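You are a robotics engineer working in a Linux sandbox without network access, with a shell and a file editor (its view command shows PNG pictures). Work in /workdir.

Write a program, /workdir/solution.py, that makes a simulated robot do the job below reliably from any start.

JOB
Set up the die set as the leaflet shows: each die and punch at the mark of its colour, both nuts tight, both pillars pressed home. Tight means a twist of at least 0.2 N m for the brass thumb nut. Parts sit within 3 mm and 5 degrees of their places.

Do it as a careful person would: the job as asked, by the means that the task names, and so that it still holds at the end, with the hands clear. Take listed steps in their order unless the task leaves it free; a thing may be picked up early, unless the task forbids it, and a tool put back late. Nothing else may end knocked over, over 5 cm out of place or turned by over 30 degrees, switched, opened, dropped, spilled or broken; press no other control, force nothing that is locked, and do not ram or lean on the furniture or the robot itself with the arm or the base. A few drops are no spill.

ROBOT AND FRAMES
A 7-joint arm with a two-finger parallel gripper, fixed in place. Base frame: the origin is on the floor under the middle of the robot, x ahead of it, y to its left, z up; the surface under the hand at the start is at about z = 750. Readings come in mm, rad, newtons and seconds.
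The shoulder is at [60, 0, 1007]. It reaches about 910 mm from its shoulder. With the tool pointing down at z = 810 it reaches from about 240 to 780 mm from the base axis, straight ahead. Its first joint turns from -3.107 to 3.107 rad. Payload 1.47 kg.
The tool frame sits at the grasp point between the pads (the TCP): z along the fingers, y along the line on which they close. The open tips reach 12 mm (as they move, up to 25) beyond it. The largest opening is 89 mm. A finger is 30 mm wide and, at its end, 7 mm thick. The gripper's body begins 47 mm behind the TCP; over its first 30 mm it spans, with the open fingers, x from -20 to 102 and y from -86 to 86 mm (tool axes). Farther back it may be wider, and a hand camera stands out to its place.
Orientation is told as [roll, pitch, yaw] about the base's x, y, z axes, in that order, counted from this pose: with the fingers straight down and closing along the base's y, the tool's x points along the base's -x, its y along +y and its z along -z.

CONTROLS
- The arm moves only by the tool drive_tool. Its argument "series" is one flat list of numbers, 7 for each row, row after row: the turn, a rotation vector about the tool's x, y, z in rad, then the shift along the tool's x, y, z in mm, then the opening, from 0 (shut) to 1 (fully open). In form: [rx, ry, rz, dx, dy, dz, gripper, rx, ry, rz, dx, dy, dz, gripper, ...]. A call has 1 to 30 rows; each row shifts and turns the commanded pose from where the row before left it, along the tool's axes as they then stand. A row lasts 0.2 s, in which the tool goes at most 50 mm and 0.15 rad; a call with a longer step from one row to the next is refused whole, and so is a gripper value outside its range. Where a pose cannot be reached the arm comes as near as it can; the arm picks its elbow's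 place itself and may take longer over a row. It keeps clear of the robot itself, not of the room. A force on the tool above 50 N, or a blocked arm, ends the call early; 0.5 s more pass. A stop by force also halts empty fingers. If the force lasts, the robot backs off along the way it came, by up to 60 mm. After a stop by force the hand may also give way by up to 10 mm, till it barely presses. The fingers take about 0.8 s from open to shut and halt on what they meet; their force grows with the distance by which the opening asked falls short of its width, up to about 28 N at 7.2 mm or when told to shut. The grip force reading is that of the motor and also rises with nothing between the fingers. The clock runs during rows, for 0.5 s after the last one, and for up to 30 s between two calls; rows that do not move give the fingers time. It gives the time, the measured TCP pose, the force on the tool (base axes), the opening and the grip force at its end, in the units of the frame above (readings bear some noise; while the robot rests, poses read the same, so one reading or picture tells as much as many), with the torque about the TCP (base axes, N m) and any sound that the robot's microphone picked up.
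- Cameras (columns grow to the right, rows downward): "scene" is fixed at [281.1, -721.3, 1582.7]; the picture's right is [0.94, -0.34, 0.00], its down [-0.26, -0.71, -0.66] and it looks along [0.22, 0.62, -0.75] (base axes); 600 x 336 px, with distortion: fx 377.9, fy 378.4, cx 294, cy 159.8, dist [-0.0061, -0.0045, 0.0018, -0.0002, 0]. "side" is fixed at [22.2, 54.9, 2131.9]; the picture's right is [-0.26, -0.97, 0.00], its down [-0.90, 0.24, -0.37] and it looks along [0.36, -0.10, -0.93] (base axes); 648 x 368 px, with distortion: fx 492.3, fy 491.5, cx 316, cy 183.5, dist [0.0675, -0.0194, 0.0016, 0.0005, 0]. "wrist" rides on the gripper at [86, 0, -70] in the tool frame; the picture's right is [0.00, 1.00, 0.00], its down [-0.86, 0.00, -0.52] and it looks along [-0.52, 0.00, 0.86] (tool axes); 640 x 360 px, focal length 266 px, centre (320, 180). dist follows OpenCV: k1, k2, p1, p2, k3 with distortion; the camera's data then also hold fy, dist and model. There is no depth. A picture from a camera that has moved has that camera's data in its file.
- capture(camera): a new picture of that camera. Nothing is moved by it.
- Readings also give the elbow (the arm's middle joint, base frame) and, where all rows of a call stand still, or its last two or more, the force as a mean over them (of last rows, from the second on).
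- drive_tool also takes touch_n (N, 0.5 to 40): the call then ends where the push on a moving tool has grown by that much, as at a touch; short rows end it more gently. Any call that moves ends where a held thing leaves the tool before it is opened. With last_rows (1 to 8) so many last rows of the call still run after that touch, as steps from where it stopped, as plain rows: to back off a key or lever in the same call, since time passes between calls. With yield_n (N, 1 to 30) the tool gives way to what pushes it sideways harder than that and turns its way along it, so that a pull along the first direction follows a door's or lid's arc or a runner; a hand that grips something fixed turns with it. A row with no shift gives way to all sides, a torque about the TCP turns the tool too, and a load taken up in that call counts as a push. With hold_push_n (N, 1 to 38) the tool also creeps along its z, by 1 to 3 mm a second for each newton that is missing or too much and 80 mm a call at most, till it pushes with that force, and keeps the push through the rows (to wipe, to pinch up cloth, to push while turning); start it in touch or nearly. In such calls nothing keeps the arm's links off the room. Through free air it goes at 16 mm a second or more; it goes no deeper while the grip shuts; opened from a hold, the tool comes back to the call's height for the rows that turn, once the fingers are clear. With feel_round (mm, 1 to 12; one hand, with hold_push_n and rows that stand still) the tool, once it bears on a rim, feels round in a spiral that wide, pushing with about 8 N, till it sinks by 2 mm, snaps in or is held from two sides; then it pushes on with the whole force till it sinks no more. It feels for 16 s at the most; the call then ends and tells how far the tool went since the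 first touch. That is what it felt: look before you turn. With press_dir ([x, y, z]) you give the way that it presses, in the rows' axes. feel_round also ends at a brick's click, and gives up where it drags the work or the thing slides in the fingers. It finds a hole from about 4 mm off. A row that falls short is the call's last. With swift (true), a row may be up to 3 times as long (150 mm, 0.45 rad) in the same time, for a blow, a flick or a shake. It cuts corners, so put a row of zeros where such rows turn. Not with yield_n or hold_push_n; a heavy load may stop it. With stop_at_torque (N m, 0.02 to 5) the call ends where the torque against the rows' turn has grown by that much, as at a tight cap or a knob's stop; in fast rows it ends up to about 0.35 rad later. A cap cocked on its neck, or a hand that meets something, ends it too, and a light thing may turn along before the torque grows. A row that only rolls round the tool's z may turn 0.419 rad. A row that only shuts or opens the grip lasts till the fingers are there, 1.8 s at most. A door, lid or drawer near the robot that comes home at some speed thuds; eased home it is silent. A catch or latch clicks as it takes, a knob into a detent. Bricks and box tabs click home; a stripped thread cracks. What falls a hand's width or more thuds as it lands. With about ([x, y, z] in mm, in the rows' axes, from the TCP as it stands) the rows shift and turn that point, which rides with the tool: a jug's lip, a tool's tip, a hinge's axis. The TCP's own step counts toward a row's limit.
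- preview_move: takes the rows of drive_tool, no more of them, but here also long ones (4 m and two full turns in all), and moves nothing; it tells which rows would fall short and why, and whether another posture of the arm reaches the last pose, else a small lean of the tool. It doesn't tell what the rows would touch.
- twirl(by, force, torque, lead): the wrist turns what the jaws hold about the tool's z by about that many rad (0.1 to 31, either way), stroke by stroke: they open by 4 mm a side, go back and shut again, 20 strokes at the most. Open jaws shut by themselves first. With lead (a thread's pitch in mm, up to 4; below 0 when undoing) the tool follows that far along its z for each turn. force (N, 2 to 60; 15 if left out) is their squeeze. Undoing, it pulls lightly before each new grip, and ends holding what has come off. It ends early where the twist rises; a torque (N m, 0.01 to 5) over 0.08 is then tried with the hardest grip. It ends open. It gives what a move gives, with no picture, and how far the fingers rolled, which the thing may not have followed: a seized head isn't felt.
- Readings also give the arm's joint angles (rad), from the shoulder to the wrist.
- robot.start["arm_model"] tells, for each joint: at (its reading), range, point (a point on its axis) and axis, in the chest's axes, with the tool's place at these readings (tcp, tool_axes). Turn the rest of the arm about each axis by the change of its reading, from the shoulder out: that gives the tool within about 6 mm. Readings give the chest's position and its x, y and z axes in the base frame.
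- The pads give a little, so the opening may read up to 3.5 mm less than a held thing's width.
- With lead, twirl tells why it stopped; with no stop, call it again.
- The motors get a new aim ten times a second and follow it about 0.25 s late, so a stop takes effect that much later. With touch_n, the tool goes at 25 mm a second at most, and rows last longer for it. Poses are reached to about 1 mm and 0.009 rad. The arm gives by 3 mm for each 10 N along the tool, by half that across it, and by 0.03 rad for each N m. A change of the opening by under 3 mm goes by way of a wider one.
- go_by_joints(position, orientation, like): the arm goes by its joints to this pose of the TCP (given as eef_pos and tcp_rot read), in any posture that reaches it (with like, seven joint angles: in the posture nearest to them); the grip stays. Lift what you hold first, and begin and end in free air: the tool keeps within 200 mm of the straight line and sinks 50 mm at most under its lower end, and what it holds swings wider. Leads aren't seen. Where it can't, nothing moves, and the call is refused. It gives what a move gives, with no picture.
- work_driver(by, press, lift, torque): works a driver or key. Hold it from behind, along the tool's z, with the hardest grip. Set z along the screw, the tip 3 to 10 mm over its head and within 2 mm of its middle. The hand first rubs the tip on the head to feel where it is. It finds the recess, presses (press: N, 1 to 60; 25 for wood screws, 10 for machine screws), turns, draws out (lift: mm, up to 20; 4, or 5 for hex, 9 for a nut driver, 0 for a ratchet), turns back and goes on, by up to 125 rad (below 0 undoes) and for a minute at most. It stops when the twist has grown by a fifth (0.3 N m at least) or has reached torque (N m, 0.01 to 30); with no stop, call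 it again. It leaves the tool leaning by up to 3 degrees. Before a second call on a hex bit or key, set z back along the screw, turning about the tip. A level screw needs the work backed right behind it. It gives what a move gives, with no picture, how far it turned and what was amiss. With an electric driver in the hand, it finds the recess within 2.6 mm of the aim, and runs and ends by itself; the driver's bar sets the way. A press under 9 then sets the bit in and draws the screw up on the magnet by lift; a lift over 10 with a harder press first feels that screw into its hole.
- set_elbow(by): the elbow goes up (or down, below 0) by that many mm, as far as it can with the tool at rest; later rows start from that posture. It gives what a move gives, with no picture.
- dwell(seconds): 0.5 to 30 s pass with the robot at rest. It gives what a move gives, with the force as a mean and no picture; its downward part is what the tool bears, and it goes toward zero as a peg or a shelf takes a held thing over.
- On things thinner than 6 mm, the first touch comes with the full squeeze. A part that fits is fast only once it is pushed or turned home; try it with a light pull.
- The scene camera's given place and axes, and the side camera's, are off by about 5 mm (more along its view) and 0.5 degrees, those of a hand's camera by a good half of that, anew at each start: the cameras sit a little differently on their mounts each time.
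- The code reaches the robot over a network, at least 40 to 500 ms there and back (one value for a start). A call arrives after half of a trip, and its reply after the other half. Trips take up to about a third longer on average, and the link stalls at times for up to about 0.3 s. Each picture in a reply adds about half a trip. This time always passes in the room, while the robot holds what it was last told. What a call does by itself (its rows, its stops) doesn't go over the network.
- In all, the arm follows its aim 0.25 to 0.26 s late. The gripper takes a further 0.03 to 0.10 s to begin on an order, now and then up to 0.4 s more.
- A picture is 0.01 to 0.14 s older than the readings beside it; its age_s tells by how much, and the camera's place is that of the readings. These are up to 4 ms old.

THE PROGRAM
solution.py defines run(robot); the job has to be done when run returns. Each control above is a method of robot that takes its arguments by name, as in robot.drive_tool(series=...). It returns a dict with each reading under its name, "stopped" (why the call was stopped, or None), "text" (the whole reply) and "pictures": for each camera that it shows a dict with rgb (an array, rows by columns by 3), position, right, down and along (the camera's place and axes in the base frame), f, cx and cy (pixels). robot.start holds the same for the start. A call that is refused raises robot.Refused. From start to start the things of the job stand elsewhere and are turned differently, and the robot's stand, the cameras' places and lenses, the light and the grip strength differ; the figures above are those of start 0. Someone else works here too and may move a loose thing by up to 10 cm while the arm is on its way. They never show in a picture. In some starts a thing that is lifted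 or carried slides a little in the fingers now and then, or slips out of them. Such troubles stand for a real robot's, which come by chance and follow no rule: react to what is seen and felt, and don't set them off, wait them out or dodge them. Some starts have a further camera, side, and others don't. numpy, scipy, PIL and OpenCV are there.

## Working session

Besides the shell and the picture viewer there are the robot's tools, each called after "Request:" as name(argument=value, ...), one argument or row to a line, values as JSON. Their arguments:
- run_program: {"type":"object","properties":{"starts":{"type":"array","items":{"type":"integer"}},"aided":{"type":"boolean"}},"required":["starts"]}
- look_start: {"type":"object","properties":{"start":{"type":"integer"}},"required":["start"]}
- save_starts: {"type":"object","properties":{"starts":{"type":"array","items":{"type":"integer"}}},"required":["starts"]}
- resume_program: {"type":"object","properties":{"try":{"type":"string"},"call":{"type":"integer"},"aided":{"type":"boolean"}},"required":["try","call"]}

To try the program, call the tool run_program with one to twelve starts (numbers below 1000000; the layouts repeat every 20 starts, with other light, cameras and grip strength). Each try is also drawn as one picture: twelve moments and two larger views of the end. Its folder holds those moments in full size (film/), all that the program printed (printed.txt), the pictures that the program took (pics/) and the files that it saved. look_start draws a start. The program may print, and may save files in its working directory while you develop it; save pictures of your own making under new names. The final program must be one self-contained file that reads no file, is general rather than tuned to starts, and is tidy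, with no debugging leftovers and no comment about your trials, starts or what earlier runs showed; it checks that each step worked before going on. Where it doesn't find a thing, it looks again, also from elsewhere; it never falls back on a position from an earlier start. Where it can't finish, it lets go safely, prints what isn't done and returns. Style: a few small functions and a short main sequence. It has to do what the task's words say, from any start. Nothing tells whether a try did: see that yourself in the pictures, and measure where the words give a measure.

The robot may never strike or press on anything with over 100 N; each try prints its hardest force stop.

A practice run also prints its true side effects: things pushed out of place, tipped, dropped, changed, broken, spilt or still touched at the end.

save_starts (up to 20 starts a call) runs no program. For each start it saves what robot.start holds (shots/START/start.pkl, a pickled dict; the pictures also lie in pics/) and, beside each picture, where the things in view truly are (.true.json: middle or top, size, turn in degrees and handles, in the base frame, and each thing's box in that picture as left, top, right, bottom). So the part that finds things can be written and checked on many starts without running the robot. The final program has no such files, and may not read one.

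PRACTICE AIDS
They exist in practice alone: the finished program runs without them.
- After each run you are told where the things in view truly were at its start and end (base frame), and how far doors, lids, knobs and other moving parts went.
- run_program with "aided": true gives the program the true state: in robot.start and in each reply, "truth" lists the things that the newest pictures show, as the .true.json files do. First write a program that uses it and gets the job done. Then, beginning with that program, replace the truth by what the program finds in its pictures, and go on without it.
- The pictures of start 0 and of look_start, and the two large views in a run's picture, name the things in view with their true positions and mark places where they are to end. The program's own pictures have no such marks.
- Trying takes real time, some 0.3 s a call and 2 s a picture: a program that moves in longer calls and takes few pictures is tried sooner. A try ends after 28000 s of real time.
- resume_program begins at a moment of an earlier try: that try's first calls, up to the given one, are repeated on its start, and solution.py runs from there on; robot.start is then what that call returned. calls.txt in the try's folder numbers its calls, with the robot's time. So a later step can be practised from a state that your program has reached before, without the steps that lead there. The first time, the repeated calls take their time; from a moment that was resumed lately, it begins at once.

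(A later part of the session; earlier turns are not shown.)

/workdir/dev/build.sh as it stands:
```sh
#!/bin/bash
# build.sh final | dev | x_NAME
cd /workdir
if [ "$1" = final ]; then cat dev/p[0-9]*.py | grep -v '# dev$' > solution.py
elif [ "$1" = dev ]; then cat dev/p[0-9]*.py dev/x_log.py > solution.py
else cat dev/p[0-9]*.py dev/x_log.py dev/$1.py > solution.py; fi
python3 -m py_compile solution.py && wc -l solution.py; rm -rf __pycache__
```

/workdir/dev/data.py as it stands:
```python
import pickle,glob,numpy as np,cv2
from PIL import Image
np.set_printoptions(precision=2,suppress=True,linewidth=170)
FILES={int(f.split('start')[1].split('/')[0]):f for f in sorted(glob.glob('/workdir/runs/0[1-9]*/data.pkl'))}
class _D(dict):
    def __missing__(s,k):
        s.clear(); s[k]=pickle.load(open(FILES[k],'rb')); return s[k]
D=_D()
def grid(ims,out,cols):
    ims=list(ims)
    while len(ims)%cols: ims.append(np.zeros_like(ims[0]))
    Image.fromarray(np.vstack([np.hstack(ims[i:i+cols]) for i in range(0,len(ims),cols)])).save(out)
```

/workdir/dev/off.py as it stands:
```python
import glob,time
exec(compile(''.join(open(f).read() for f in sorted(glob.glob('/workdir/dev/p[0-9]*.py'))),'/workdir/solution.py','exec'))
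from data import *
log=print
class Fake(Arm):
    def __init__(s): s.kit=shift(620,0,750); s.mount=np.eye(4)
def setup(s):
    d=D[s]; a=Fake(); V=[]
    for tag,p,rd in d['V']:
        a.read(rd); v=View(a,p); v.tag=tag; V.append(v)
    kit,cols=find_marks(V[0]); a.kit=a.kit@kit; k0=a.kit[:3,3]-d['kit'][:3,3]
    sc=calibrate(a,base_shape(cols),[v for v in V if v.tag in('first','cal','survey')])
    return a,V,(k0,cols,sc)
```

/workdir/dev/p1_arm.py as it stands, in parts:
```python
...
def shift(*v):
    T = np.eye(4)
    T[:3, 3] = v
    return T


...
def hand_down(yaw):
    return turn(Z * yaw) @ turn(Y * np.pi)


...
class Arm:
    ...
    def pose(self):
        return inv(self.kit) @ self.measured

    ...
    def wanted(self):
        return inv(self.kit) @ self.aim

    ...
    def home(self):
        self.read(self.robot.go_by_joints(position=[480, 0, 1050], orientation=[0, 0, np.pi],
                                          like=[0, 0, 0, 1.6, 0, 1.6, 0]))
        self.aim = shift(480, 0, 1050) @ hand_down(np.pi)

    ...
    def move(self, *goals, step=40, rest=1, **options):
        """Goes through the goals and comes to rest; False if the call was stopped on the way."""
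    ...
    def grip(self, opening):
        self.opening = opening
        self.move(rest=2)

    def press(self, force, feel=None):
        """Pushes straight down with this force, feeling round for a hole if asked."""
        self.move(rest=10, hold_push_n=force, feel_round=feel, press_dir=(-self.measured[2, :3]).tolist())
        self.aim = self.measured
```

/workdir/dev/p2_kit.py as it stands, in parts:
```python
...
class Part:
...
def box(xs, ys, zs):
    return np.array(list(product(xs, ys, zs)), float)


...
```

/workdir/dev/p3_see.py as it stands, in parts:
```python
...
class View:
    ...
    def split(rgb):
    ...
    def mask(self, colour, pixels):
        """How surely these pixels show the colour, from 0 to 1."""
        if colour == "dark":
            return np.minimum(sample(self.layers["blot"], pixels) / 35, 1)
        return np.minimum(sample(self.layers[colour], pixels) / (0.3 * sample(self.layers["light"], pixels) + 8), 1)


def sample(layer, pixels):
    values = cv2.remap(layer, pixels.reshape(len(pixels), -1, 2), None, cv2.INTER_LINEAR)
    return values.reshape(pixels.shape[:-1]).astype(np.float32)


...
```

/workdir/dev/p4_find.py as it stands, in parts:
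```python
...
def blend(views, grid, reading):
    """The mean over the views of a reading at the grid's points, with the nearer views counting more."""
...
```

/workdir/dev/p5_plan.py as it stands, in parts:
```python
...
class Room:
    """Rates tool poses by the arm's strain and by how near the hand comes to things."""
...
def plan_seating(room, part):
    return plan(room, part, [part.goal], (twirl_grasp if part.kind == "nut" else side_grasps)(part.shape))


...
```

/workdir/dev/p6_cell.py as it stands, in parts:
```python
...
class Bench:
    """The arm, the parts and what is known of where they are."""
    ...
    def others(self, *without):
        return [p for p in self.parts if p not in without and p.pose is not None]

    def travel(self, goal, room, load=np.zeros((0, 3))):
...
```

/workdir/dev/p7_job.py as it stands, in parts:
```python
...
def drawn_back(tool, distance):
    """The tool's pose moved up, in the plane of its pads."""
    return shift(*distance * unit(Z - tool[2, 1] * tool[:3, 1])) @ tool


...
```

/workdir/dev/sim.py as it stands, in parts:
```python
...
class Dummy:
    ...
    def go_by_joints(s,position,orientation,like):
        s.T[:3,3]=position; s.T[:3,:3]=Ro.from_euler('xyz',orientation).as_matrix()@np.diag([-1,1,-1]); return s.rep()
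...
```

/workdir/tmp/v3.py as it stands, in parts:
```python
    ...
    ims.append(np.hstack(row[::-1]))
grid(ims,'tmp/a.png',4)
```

```bash
cd /workdir; cat runs/016_start1/log.txt | cut -c1-330
```

```text
grip 13.4 at [  33.8 -245.3  116.8] aim [  33.8 -245.   116. ] F [0.4 0.1 0.3] 14.0 None []
hover 21.7 at [ -0.6 121.2 145.4] aim [ -1.2 122.  146. ] F [-0.2 -0.3 -2.3] 14.0 None []
leave [ -1.2 122.  124. ]
touch 24.0 at [ -0.8 121.8 132.7] aim [ -1.2 122.  132.6] F [-1.6  0.2 -4.7] 14.0 stopped in row 8: the force on the tool changed by as much as was asked; the commanded pose now lies on the row's line, as far along as the tool got []
t: 24.0
eef_pos: [661.2, 176.8, 883.0]
tcp_rot: [0.0, 0.084, -3.14]
ft_force: [-1.6, 0.2, -4.7]
ft_torque: [0.02, 0.09, -0.01]
finger_gap: 14.0
gripper_force: 27.8
joint angles: [0.302, 0.545, -0.01, 1.559, -0.023, 0.958, 0.304]
elbow: [247.6, 55.6, 1227.9]
joints allow a turn about the tool's z of: [3.142, -3.665]
chest position: [0.1, 0.0, 1007.0]
chest axes: [[1.0, 0.0, -0.0001], [0.0, 1.0, 0.0], [0.0001, 0.0, 1.0]]
stopped in row 8: the force on the tool changed by as much as was asked; the commanded pose now lies on the row's line, as far along as the tool got
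press 26.5 at [  4.7 122.2 129.5] aim [  4.7 122.2 129.5] F [-0.7 -1.5 16.1] 14.0 None []
t: 26.5
eef_pos: [666.7, 177.2, 879.8]
tcp_rot: [-0.002, 0.106, 3.142]
ft_force: [-0.7, -1.5, 16.1]
mean force: [-1.69, -1.3, 11.88]
ft_torque: [-0.1, 0.09, -0.03]
finger_gap: 14.0
gripper_force: 28.0
joint angles: [0.302, 0.553, -0.012, 1.564, -0.028, 0.922, 0.309]
elbow: [251.9, 57.5, 1228.8]
joints allow a turn about the tool's z of: [3.142, -3.84]
chest position: [-0.4, -0.1, 1007.0]
chest axes: [[1.0, 0.0, 0.0004], [0.0, 1.0, 0.0001], [-0.0004, -0.0001, 1.0]]
rest 27.5 at [  4.7 122.2 129.4] aim [  4.7 122.2 129.5] F [-2.  -0.9 16.7] 14.0 None []
up2 28.9 at [  4.4 122.  129.4] aim [  4.7 122.2 131.5] F [ 0.6 -1.9 14. ] 14.0 None []
up2 30.3 at [  4.2 122.1 129.4] aim [  4.7 122.2 133.5] F [-0.1 -1.9 11.3] 14.0 None []
up2 31.6 at [  3.6 122.1 129.4] aim [  4.7 122.2 135.5] F [ 1.9 -1.8 10.8] 14.0 None []
up2 33.0 at [  3.4 122.2 129.4] aim [  4.7 122.2 137.5] F [ 1.5 -2.   7.8] 14.0 None []
up2 34.4 at [  2.3 122.3 129.3] aim [  4.7 122.2 139.5] F [ 1.6 -1.1  4.9] 14.0 None []
T the arm fell short
up2 35.8 at [  1.8 122.1 129.3] aim [  1.8 122.1 129.3] F [ 1.4 -1.5  2.3] 14.0 None []
press 38.3 at [  3.9 122.2 128.3] aim [  3.9 122.2 128.3] F [ 0.  -1.7 14.7] 14.0 None []
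open 39.9 at [  4.1 122.1 127.7] aim [  3.9 122.2 128.3] F [ 0.  -0.3  0.1] 19.1 None []
t: 39.9
eef_pos: [666.1, 177.1, 878.0]
tcp_rot: [-0.002, 0.11, 3.138]
ft_force: [0.0, -0.3, 0.1]
mean force: [-0.22, 0.12, 0.15]
ft_torque: [0.01, 0.04, 0.03]
finger_gap: 19.1
gripper_force: 0.0
joint angles: [0.304, 0.55, -0.012, 1.574, -0.03, 0.913, 0.314]
elbow: [249.8, 55.4, 1226.6]
joints allow a turn about the tool's z of: [3.142, -3.665]
chest position: [0.0, 0.0, 1007.0]
chest axes: [[1.0, 0.0, 0.0], [0.0, 1.0, 0.0], [0.0, 0.0, 1.0]]
T the arm fell short
up8 41.1 at [ -1.3 121.4 120.6] aim [ -1.3 121.4 120.6] F [ 0.8  1.  -0.4] 19.1 None []
up8 42.3 at [ -1.  122.6 128.7] aim [ -1.3 121.4 128.6] F [-0.3 -0.6  0.2] 19.1 None []
up8 43.5 at [ -1.2 122.5 136.5] aim [ -1.3 121.4 136.6] F [ 0.9 -0.9  0.6] 19.1 None []
up8 44.6 at [ -1.  122.4 144.1] aim [ -1.3 121.4 144.6] F [ 0.1 -0.4 -0.1] 19.1 None []
t: 44.6
eef_pos: [661.0, 177.4, 894.4]
tcp_rot: [0.0, 0.088, 3.14]
ft_force: [0.1, -0.4, -0.1]
ft_torque: [0.01, 0.01, -0.05]
finger_gap: 19.1
gripper_force: 0.1
joint angles: [0.302, 0.531, -0.009, 1.55, -0.024, 0.977, 0.309]
elbow: [246.6, 54.5, 1232.3]
joints allow a turn about the tool's z of: [3.142, -3.665]
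chest position: [0.0, 0.0, 1007.0]
chest axes: [[1.0, 0.0, 0.0], [0.0, 1.0, 0.0], [0.0, 0.0, 1.0]]
grip 54.3 at [  33.6 -314.5  115.8] aim [  32.6 -315.   115.9] F [-0.2 -0.4  0.5] 14.1 None []
hover 62.2 at [  -1.  -121.7  147.6] aim [  -2.4 -122.   145.9] F [ 0.2 -0.3 -1.2] 14.1 None []
leave [  -2.4 -122.   123.9]
touch5 65.4 at [  -0.4 -122.5  131.7] aim [  -2.4 -122.   131.7] F [ 0.8 -0.1 -3.5] 14.1 stopped in row 13: the force on the tool changed by as much as was asked; the commanded pose now lies on the row's line, as far along as the tool got []
rest 66.6 at [  -0.1 -122.3  132.1] aim [  -2.4 -122.   131.7] F [-0.5  0.5 -4.2] 14.1 None []
touch12 69.5 at [   1.2 -121.8  128.5] aim [  -2.4 -122.   128.6] F [ 1.  -0.5  0.1] 14.1 stopped in row 12: the force on the tool changed by as much as was asked; the commanded pose now lies on the row's line, as far along as the tool got []
rest 70.6 at [  -0.8 -121.8  128.6] aim [  -2.4 -122.   128.6] F [ 1.2 -1.1  0.5] 14.1 None []
touch20 73.8 at [   3.8 -122.4  125.8] aim [  -2.4 -122.   111.9] F [-2.   1.  17.7] 14.1 None []
rest 75.0 at [   3.8 -122.3  125.8] aim [  -2.4 -122.   111.9] F [-1.6 -0.3 17.2] 14.1 None []
up1 76.4 at [   3.7 -122.3  125.8] aim [  -2.4 -122.   112.9] F [-0.8  0.  15.9] 14.1 None []
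up1 77.7 at [   3.6 -122.3  125.8] aim [  -2.4 -122.   113.9] F [ 0.8 -0.1 14.2] 14.1 None []
up1 79.1 at [   3.3 -122.2  125.8] aim [  -2.4 -122.   114.9] F [ 1.  -0.4 12.3] 14.1 None []
up1 80.5 at [   3.4 -122.1  125.7] aim [  -2.4 -122.   115.9] F [ 0.2 -0.8 12. ] 14.1 None []
down2 81.9 at [   3.5 -122.1  125.7] aim [  -2.4 -122.   113.9] F [-0.3 -0.1 14.5] 14.1 None []
down2 83.2 at [   3.7 -122.1  125.7] aim [  -2.4 -122.   111.9] F [-2.7 -0.2 16.4] 14.1 None []
T the arm fell short
down2 84.6 at [   4.1 -121.8  125. ] aim [   4.1 -121.8  125. ] F [-1.2 -0.1 18.1] 14.1 None []
down2 86.0 at [   4.3 -122.   121.7] aim [   4.1 -121.8  123. ] F [-0.9 -0.3 16. ] 14.1 None []
down2 87.4 at [   4.4 -122.   121.6] aim [   4.1 -121.8  121. ] F [-1.3 -0.1 17.9] 14.1 None []
down2 88.8 at [   4.4 -122.   117.8] aim [   4.1 -121.8  119. ] F [-1.  -0.4 15.7] 14.1 None []
down2 90.1 at [   3.7 -121.7  114. ] aim [   4.1 -121.8  117. ] F [-2.2  0.1 15. ] 14.1 None []
down2 91.5 at [   3.8 -121.8  113. ] aim [   4.1 -121.8  115. ] F [-2.1 -0.8 15.4] 14.1 None []
up2 92.9 at [   3.5 -121.5  112.6] aim [   4.1 -121.8  117. ] F [-0.7 -0.4 13.1] 14.1 None ['heard: snap']
up2 94.2 at [   2.6 -121.4  112.4] aim [   4.1 -121.8  119. ] F [-0.2 -0.4  9.7] 14.1 None []
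up2 95.6 at [   1.5 -121.7  112. ] aim [   4.1 -121.8  121. ] F [ 0.7 -0.7  7.4] 14.1 None []
T the arm fell short
up2 97.0 at [   1.2 -121.8  111.9] aim [   1.2 -121.8  111.9] F [ 2.  -0.1  5.6] 14.1 None []
open 99.8 at [   1.1 -120.6  111. ] aim [   1.2 -121.8  111.9] F [ 0.1 -0.6 -1.1] 19.3 None []
up 102.3 at [   0.  -120.6  147.1] aim [   1.2 -121.8  151.9] F [-0.5 -0.5 -0.6] 19.3 None []
```

```bash
cd /workdir
cat > dev/x_pil.py <<'E'

def run(robot):
    b=Bench(robot); a=b.arm; a.home()
    g=[t for t in robot.start['truth'] if 'guide' in t['name']][0]['centre']
    a.kit=shift(662,g[1]+282,750)
    p=Part("pillar","dark",shift(0,122,20),shift(35,-245,12)); q=Part("pillar","dark",shift(0,-122,20),shift(35,-315,12)); b.parts=[p,q]
    def st(tag): log(tag,a.reply['t'],'at',a.pose[:3,3],'aim',a.wanted[:3,3],'F',a.force,a.gap,(a.reply['stopped'] or '')[:30],[l for l in a.reply['text'].split('\n') if l.startswith(('heard','the tool'))])
    def mv(*g,**k):
        try: a.move(*g,**k)
        except Trouble as t: log('T',t)
    for part in (p,q):
        room=Room(a,b.others(part)); pl=plan_seating(room,part)
        top=shift(0,0,108+24.4)@part.pose@hand_down(np.pi)
        a.opening=0; b.travel(drawn_back(top,30),room); mv(shift(0,0,-5)@top,step=2.5,touch_n=4); st('stand top'); a.press(5); st('stand top 5'); a.press(1.5); st('ease'); mv(drawn_back(top,30))
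        a.opening=21; b.travel(drawn_back(pl.take,45),room); a.move(pl.take,step=4); a.grip(0); st('grip')
        a.move(shift(0,0,70)@a.wanted,step=8); a.move(shift(0,0,70)@pl.leave); a.move(shift(0,0,22)@pl.leave,step=5); st('hover')
        log('leave',pl.leave[:3,3])
        a.move(shift(0,0,-6)@pl.leave,step=2.5,touch_n=5); st('touch')
        a.grip(21); a.move(shift(0,0,40)@a.wanted,step=5); a.grip(0)
        top=shift(0,0,108+24.4)@part.goal@hand_down(np.pi); log('top',top[:3,3])
        a.move(shift(0,0,15)@top,step=3); mv(shift(0,0,-5)@top,step=2.5,touch_n=4); st('top touch')
        for f in (5,15,20,25,30,35,5,1.5) if part is p else (30,30,1.5):
            a.press(f); st(f'press{f}')
        mv(shift(0,0,30)@a.wanted,step=5); st('up')
        mv(shift(0,0,-5)@top,step=2.5,touch_n=4); st('top touch')
        mv(shift(0,0,30)@a.wanted,step=5); st('up'); part.pose=part.goal
        a.grip(21); mv(shift(0,0,-20)@top,step=4); a.grip(0); st('regrip')
        for i in range(5): mv(shift(0,0,2)@a.wanted,rest=3); st('pull')
        mv(shift(0,0,-20)@top,step=4); a.grip(21); mv(shift(0,0,30)@top,step=5)
E
dev/build.sh x_pil
cat > tmp/t12.py <<'E'
import sys; sys.path.insert(0,'dev')
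from off import *
ims=[]
for s in sorted(FILES):
    a,V,_=setup(s); V=V[:21]
    g=box([0],np.arange(-340,400,2),np.arange(160,0,-2)).reshape(370,80,3); g[...,0]=126+0.53*g[...,2]
    d=blend(V,g,lambda v,p:sample(v.layers['dark'],p))
    r=blend(V,g,lambda v,p:v.mask('dark',p))
    pickle.dump((a.kit,a.mount,[(v.given,v.focal,v.centre,v.clear,v.layers['dark'],v.layers['blot']) for v in V]),open(f'tmp/leaf{s%20}.pkl','wb'))
    im=np.hstack([255-d.T*1.3,r.T*400]).clip(0,255).astype(np.uint8); im=cv2.cvtColor(im,cv2.COLOR_GRAY2RGB); cv2.putText(im,str(s%20),(2,14),0,.5,(255,0,0),1); ims.append(im)
grid(ims,'tmp/a.png',2)
E
OMP_NUM_THREADS=1 nohup python3 tmp/t12.py > tmp/o1.txt 2>&1 &
```

```text
1142 solution.py
```

Request:
run_program(
  starts=[1,3],
  aided=true,
)

```text
start 1: the program ran to its end; ended at 169 s after 78 calls; force stops 0; side effects: none; picture: runs/017_start1/film.png
truly, at the start (base frame, mm): red die middle [474.0, 359.0, 777.0], turned 79.0 degrees; stripper sleeve middle [499.0, 476.0, 762.0], turned -96.0 degrees; red punch middle [629.0, 327.0, 771.0], turned 14.0 degrees; yellow die middle [441.0, 245.0, 762.0], turned -89.0 degrees; stripper sleeve middle [738.0, 399.0, 774.0], turned -175.0 degrees; yellow punch middle [690.0, 452.0, 788.0], turned -54.0 degrees; green die middle [580.0, 450.0, 777.0], turned -83.0 degrees; stripper sleeve middle [446.0, 86.0, 762.0], turned 119.0 degrees; green punch middle [673.0, 258.0, 788.0], turned -36.0 degrees; blue die middle [508.0, 315.0, 777.0], turned -74.0 degrees; stripper sleeve middle [440.0, 313.0, 762.0], turned 156.0 degrees; blue punch middle [675.0, 362.0, 788.0], turned 28.0 degrees; guide plate middle [524.0, -227.0, 778.0], turned -90.0 degrees;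 spacer ring middle [442.0, -40.0, 759.0], turned 94.0 degrees; spacer ring middle [747.0, -98.0, 771.0], turned 93.0 degrees; striker plate middle [524.0, 55.0, 791.0], turned -90.0 degrees
truly, at the end (base frame, mm): red die middle [474.0, 359.0, 777.0], turned 79.0 degrees; stripper sleeve middle [499.0, 476.0, 762.0], turned -96.0 degrees; red punch middle [629.0, 328.0, 771.0], turned 14.0 degrees; yellow die middle [441.0, 245.0, 762.0], turned -89.0 degrees; stripper sleeve middle [738.0, 399.0, 774.0], turned -175.0 degrees; yellow punch middle [690.0, 452.0, 788.0], turned -54.0 degrees; green die middle [580.0, 450.0, 777.0], turned -83.0 degrees; stripper sleeve middle [446.0, 86.0, 762.0], turned 119.0 degrees; green punch middle [673.0, 258.0, 788.0], turned -36.0 degrees; blue die middle [508.0, 315.0, 777.0], turned -74.0 degrees; stripper sleeve middle [440.0, 313.0, 762.0], turned 156.0 degrees; blue punch middle [675.0, 362.0, 788.0], turned 28.0 degrees; guide plate middle [524.0, -227.0, 778.0], turned -90.0 degrees; spacer ring middle [442.0, -40.0, 759.0], turned 94.0 degrees; spacer ring middle [747.0, -98.0, 771.0], turned 93.0 degrees; striker plate middle [524.0, 55.0, 791.0], turned -90.0 degrees

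start 3: the program crashed; ended at 10 s after 3 calls; force stops 0; side effects: none; picture: runs/017_start3/film.png
truly, at the start (base frame, mm): red die middle [563.0, 199.0, 777.0], turned 52.0 degrees; stripper sleeve middle [581.0, -107.0, 774.0], turned 89.0 degrees; red punch middle [697.0, 160.0, 788.0], turned -90.0 degrees; yellow die middle [472.0, 62.0, 777.0], turned 67.0 degrees; stripper sleeve middle [579.0, 24.0, 774.0], turned 71.0 degrees; yellow punch middle [628.0, 333.0, 764.0], turned 171.0 degrees; green die middle [562.0, 326.0, 765.0], turned 178.0 degrees; stripper sleeve middle [766.0, 324.0, 760.0], turned 150.0 degrees; green punch middle [723.0, 112.0, 788.0], turned -121.0 degrees; blue die middle [534.0, 134.0, 777.0], turned -113.0 degrees; stripper sleeve middle [535.0, 83.0, 774.0], turned -86.0 degrees; blue punch middle [652.0, 189.0, 788.0], turned 89.0 degrees; guide plate middle [524.0, -377.0, 778.0], turned -90.0 degrees; spacer ring middle [751.0, -355.0, 771.0], turned 65.0 degrees; spacer ring middle [476.0, -45.0, 771.0], turned 5.0 degrees; striker plate middle [524.0, -95.0, 791.0], turned -90.0 degrees
truly, at the end (base frame, mm): red die middle [563.0, 199.0, 777.0], turned 52.0 degrees; stripper sleeve middle [581.0, -107.0, 774.0], turned 89.0 degrees; red punch middle [697.0, 160.0, 788.0], turned -90.0 degrees; yellow die middle [472.0, 62.0, 777.0], turned 67.0 degrees; stripper sleeve middle [579.0, 24.0, 774.0], turned 71.0 degrees; yellow punch middle [628.0, 333.0, 764.0], turned 171.0 degrees; green die middle [562.0, 326.0, 765.0], turned 178.0 degrees; stripper sleeve middle [766.0, 324.0, 760.0], turned 150.0 degrees; green punch middle [723.0, 112.0, 788.0], turned -121.0 degrees;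 blue die middle [534.0, 134.0, 777.0], turned -113.0 degrees; stripper sleeve middle [535.0, 83.0, 774.0], turned -86.0 degrees; blue punch middle [652.0, 189.0, 788.0], turned 89.0 degrees; guide plate middle [524.0, -377.0, 778.0], turned -90.0 degrees; spacer ring middle [751.0, -355.0, 771.0], turned 65.0 degrees; spacer ring middle [476.0, -45.0, 771.0], turned 5.0 degrees; striker plate middle [524.0, -95.0, 791.0], turned -90.0 degrees
Traceback (most recent call last):
  File "solution.py", line 1127, in run
    a.opening=0; b.travel(drawn_back(top,30),room); mv(shift(0,0,-5)@top,step=2.5,touch_n=4); st('stand top'); a.press(5); st('stand top 5'); a.press(1.5); st('ease'); mv(drawn_back(top,30))
                 ~~~~~~~~^^^^^^^^^^^^^^^^^^^^^^^^^
  File "solution.py", line 790, in travel
    if not arm.move(*down, goal, step=20, touch_n=12 if len(load) else None):
           ~~~~~~~~^^^^^^^^^^^^^^^^^^^^^^^^^^^^^^^^^^^^^^^^^^^^^^^^^^^^^^^^^
  File "solution.py", line 166, in move
    raise Trouble("the arm fell short")
<run_path>.Trouble: the arm fell short
```

```bash
cd /workdir; cat runs/017_start1/log.txt | cut -c1-150;  grep -E "press|top|pull" runs/017_start3/log.txt | cut -c1-150 | sed 's/aim.*F/F/'; cat tmp/o1.txt
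```

```text
stand top 12.7 at [  35.4 -245.4  147.4] aim [  35.  -245.   147.3] F [ 0.4 -0.5  1.1] 0.0 stopped in row 15: the force o []
stand top 5 15.2 at [  35.4 -245.4  147.3] aim [  35.4 -245.4  147.3] F [-0.6  0.8  4.5] 0.0  []
ease 17.8 at [  35.5 -245.4  147.3] aim [  35.5 -245.4  147.3] F [ 0.1 -0.4  1.5] 0.0  []
grip 26.7 at [  33.4 -245.7  115.8] aim [  33.8 -245.   116. ] F [ 0.6 -0.2  0. ] 14.4  []
hover 34.9 at [ -1.4 122.1 144.2] aim [ -1.2 122.  146. ] F [-0.3  0.7 -1.2] 14.4  []
leave [ -1.2 122.  124. ]
touch 37.1 at [ -1.8 121.7 131.4] aim [ -1.2 122.  131.5] F [ 0.8  0.9 -5.1] 14.4 stopped in row 8: the force on []
top [  0.  122.  152.4]
top touch 45.3 at [  0.1 121.3 160.9] aim [  0. 122. 161.] F [-0.5  0.2  0.8] 0.1 stopped in row 7: the force on []
press5 47.9 at [  0.4 122.1 160.9] aim [  0.4 122.1 160.9] F [0.8 0.9 4.5] 0.1  []
press15 50.5 at [  1.4 122.  155.5] aim [  1.4 122.  155.5] F [-3.2 -1.1 16.3] 0.1  ['heard: snap']
press20 53.1 at [  3.2 122.2 155.4] aim [  3.2 122.2 155.4] F [-3.4 -1.2 19.5] 0.1  []
press25 55.6 at [  3.5 122.5 155.4] aim [  3.5 122.5 155.4] F [-3.1 -2.1 23.8] 0.1  []
press30 58.2 at [  4.2 122.8 155.5] aim [  4.2 122.8 155.5] F [-5.2 -1.4 30.9] 0.1  []
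press35 60.8 at [  5.  122.8 155.6] aim [  5.  122.8 155.6] F [-5.  -2.3 34.7] 0.1  []
press5 63.4 at [  1.  121.8 155.3] aim [  1.  121.8 155.3] F [-1.1 -0.4  6. ] 0.1  []
press1.5 65.9 at [  0.5 121.7 155.2] aim [  0.5 121.7 155.2] F [0.2 0.3 2.6] 0.1  []
up 68.1 at [  0.1 122.5 185.1] aim [  0.5 121.7 185.2] F [-0.9  0.   0.1] 0.1  []
top touch 71.7 at [  0.2 121.8 155.4] aim [  0.1 121.9 155.4] F [-0.2 -1.1  0.7] 0.1 stopped in row 15: the force o []
up 73.9 at [ -0.1 122.5 185.8] aim [  0.1 121.9 185.4] F [ 0.5 -0.3 -0.2] 0.1  []
regrip 80.2 at [  0.8 121.9 132.2] aim [  0.  122.  132.4] F [-0.7  0.7  0.6] 13.7  []
pull 81.6 at [  0.7 121.9 132.2] aim [  0.  122.  134.4] F [-0.2  0.4 -5.4] 13.7  []
pull 83.0 at [  0.5 121.9 133. ] aim [  0.  122.  136.4] F [ -0.2   0.7 -11.6] 13.7  []
pull 84.3 at [  0.3 121.8 135.3] aim [  0.  122.  138.4] F [ -0.5   1.1 -11.3] 13.7  []
pull 85.9 at [  1.3 122.3 142.6] aim [  0.  122.  140.4] F [ 0.9 -0.2  1.4] 13.7  []
pull 87.2 at [  0.5 122.1 142.5] aim [  0.  122.  142.4] F [ 0.2 -0.1 -0.3] 13.7  []
stand top 102.3 at [  36.6 -314.9  147.3] aim [  35.  -315.   147.3] F [-0.7  0.6  0.9] 0.0 stopped in row 16: the force o []
stand top 5 104.9 at [  36.7 -315.   147.2] aim [  36.7 -315.   147.2] F [ 0.  -0.2  6.1] 0.0  []
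ease 107.5 at [  36.8 -314.9  147.3] aim [  36.8 -314.9  147.3] F [-0.4  0.6  0.6] 0.0  []
grip 116.5 at [  31.9 -314.8  114.9] aim [  32.6 -315.   115.9] F [-0.4 -1.2  0.1] 14.2  []
hover 123.7 at [  -2.6 -122.1  145.7] aim [  -2.4 -122.   145.9] F [ 0.  -0.2 -1.9] 14.2  []
leave [  -2.4 -122.   123.9]
touch 126.0 at [  -2.2 -121.9  130.9] aim [  -2.4 -122.   131. ] F [ 0.9 -0.6 -5.4] 14.2 stopped in row 9: the force on []
top [   0.  -122.   152.4]
top touch 134.3 at [   0.  -122.3  160.9] aim [   0. -122.  161.] F [ 0.3 -0.3 -0.9] 0.3 stopped in row 7: the force on []
press30 136.9 at [   6.5 -122.8  157.7] aim [   6.5 -122.8  157.7] F [-2.6  0.6 29.3] 0.3  []
press30 139.4 at [   6.1 -123.   156.8] aim [   6.1 -123.   156.8] F [-3.5 -0.5 29.1] 0.3  []
press1.5 142.0 at [   1.  -122.6  155.6] aim [   1.  -122.6  155.6] F [ 0.3 -0.5  1.2] 0.3  ['heard: snap']
up 144.2 at [   0.4 -122.   185.2] aim [   1.  -122.6  185.6] F [ 0.5  0.2 -0.1] 0.3  []
top touch 147.8 at [   0.1 -122.6  155.4] aim [   0.2 -122.1  155.5] F [-0.9 -0.3  1.7] 0.3 stopped in row 16: the force o []
up 150.0 at [  -0.7 -121.3  185.2] aim [   0.2 -122.1  185.5] F [ 0.2 -0.7 -0.2] 0.3  []
regrip 156.6 at [   0.2 -122.2  132.8] aim [   0.  -122.   132.4] F [-0.1  0.9  0.3] 13.9  []
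pull 157.9 at [  -0.6 -122.1  132.6] aim [   0.  -122.   134.4] F [ 0.8  0.7 -3. ] 13.9  []
pull 159.3 at [  -0.8 -122.1  132.6] aim [   0.  -122.   136.4] F [ 0.4  0.4 -7.1] 13.9  []
pull 160.7 at [  -1.1 -122.1  133.8] aim [   0.  -122.   138.4] F [ -0.3  -0.4 -11.8] 13.9  []
pull 162.1 at [  -1.2 -122.2  135.8] aim [   0.  -122.   140.4] F [  0.2  -0.6 -11.1] 13.9  []
pull 163.4 at [   0.  -122.3  143.7] aim [   0.  -122.   142.4] F [ 0.5 -0.1  2.3] 13.9  ['heard: pop']
```

```bash
cd /workdir
sleep 60; cat tmp/o1.txt; ls -la tmp/a.png tmp/leaf*.pkl | head -30
```

```text
-rw-r--r-- 1 agent agent   763317 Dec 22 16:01 tmp/a.png
-rw-r--r-- 1 agent agent 14523156 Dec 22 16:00 tmp/leaf0.pkl
-rw-r--r-- 1 agent agent 14523156 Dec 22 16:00 tmp/leaf1.pkl
-rw-r--r-- 1 agent agent 14523156 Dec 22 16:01 tmp/leaf11.pkl
-rw-r--r-- 1 agent agent 14523156 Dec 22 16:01 tmp/leaf12.pkl
-rw-r--r-- 1 agent agent 14523156 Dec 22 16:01 tmp/leaf14.pkl
-rw-r--r-- 1 agent agent 14523156 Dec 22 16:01 tmp/leaf15.pkl
-rw-r--r-- 1 agent agent 14523156 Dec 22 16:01 tmp/leaf16.pkl
-rw-r--r-- 1 agent agent 14523156 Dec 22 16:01 tmp/leaf17.pkl
-rw-r--r-- 1 agent agent 14523156 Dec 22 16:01 tmp/leaf18.pkl
-rw-r--r-- 1 agent agent 14523156 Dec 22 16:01 tmp/leaf19.pkl
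-rw-r--r-- 1 agent agent 14523156 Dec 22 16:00 tmp/leaf2.pkl
-rw-r--r-- 1 agent agent 14523156 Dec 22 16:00 tmp/leaf3.pkl
-rw-r--r-- 1 agent agent 14523156 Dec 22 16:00 tmp/leaf4.pkl
-rw-r--r-- 1 agent agent 14523156 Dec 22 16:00 tmp/leaf5.pkl
-rw-r--r-- 1 agent agent 14523156 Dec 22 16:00 tmp/leaf6.pkl
-rw-r--r-- 1 agent agent 14523156 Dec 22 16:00 tmp/leaf7.pkl
-rw-r--r-- 1 agent agent 14523156 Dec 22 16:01 tmp/leaf8.pkl
-rw-r--r-- 1 agent agent 14523156 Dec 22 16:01 tmp/leaf9.pkl
```

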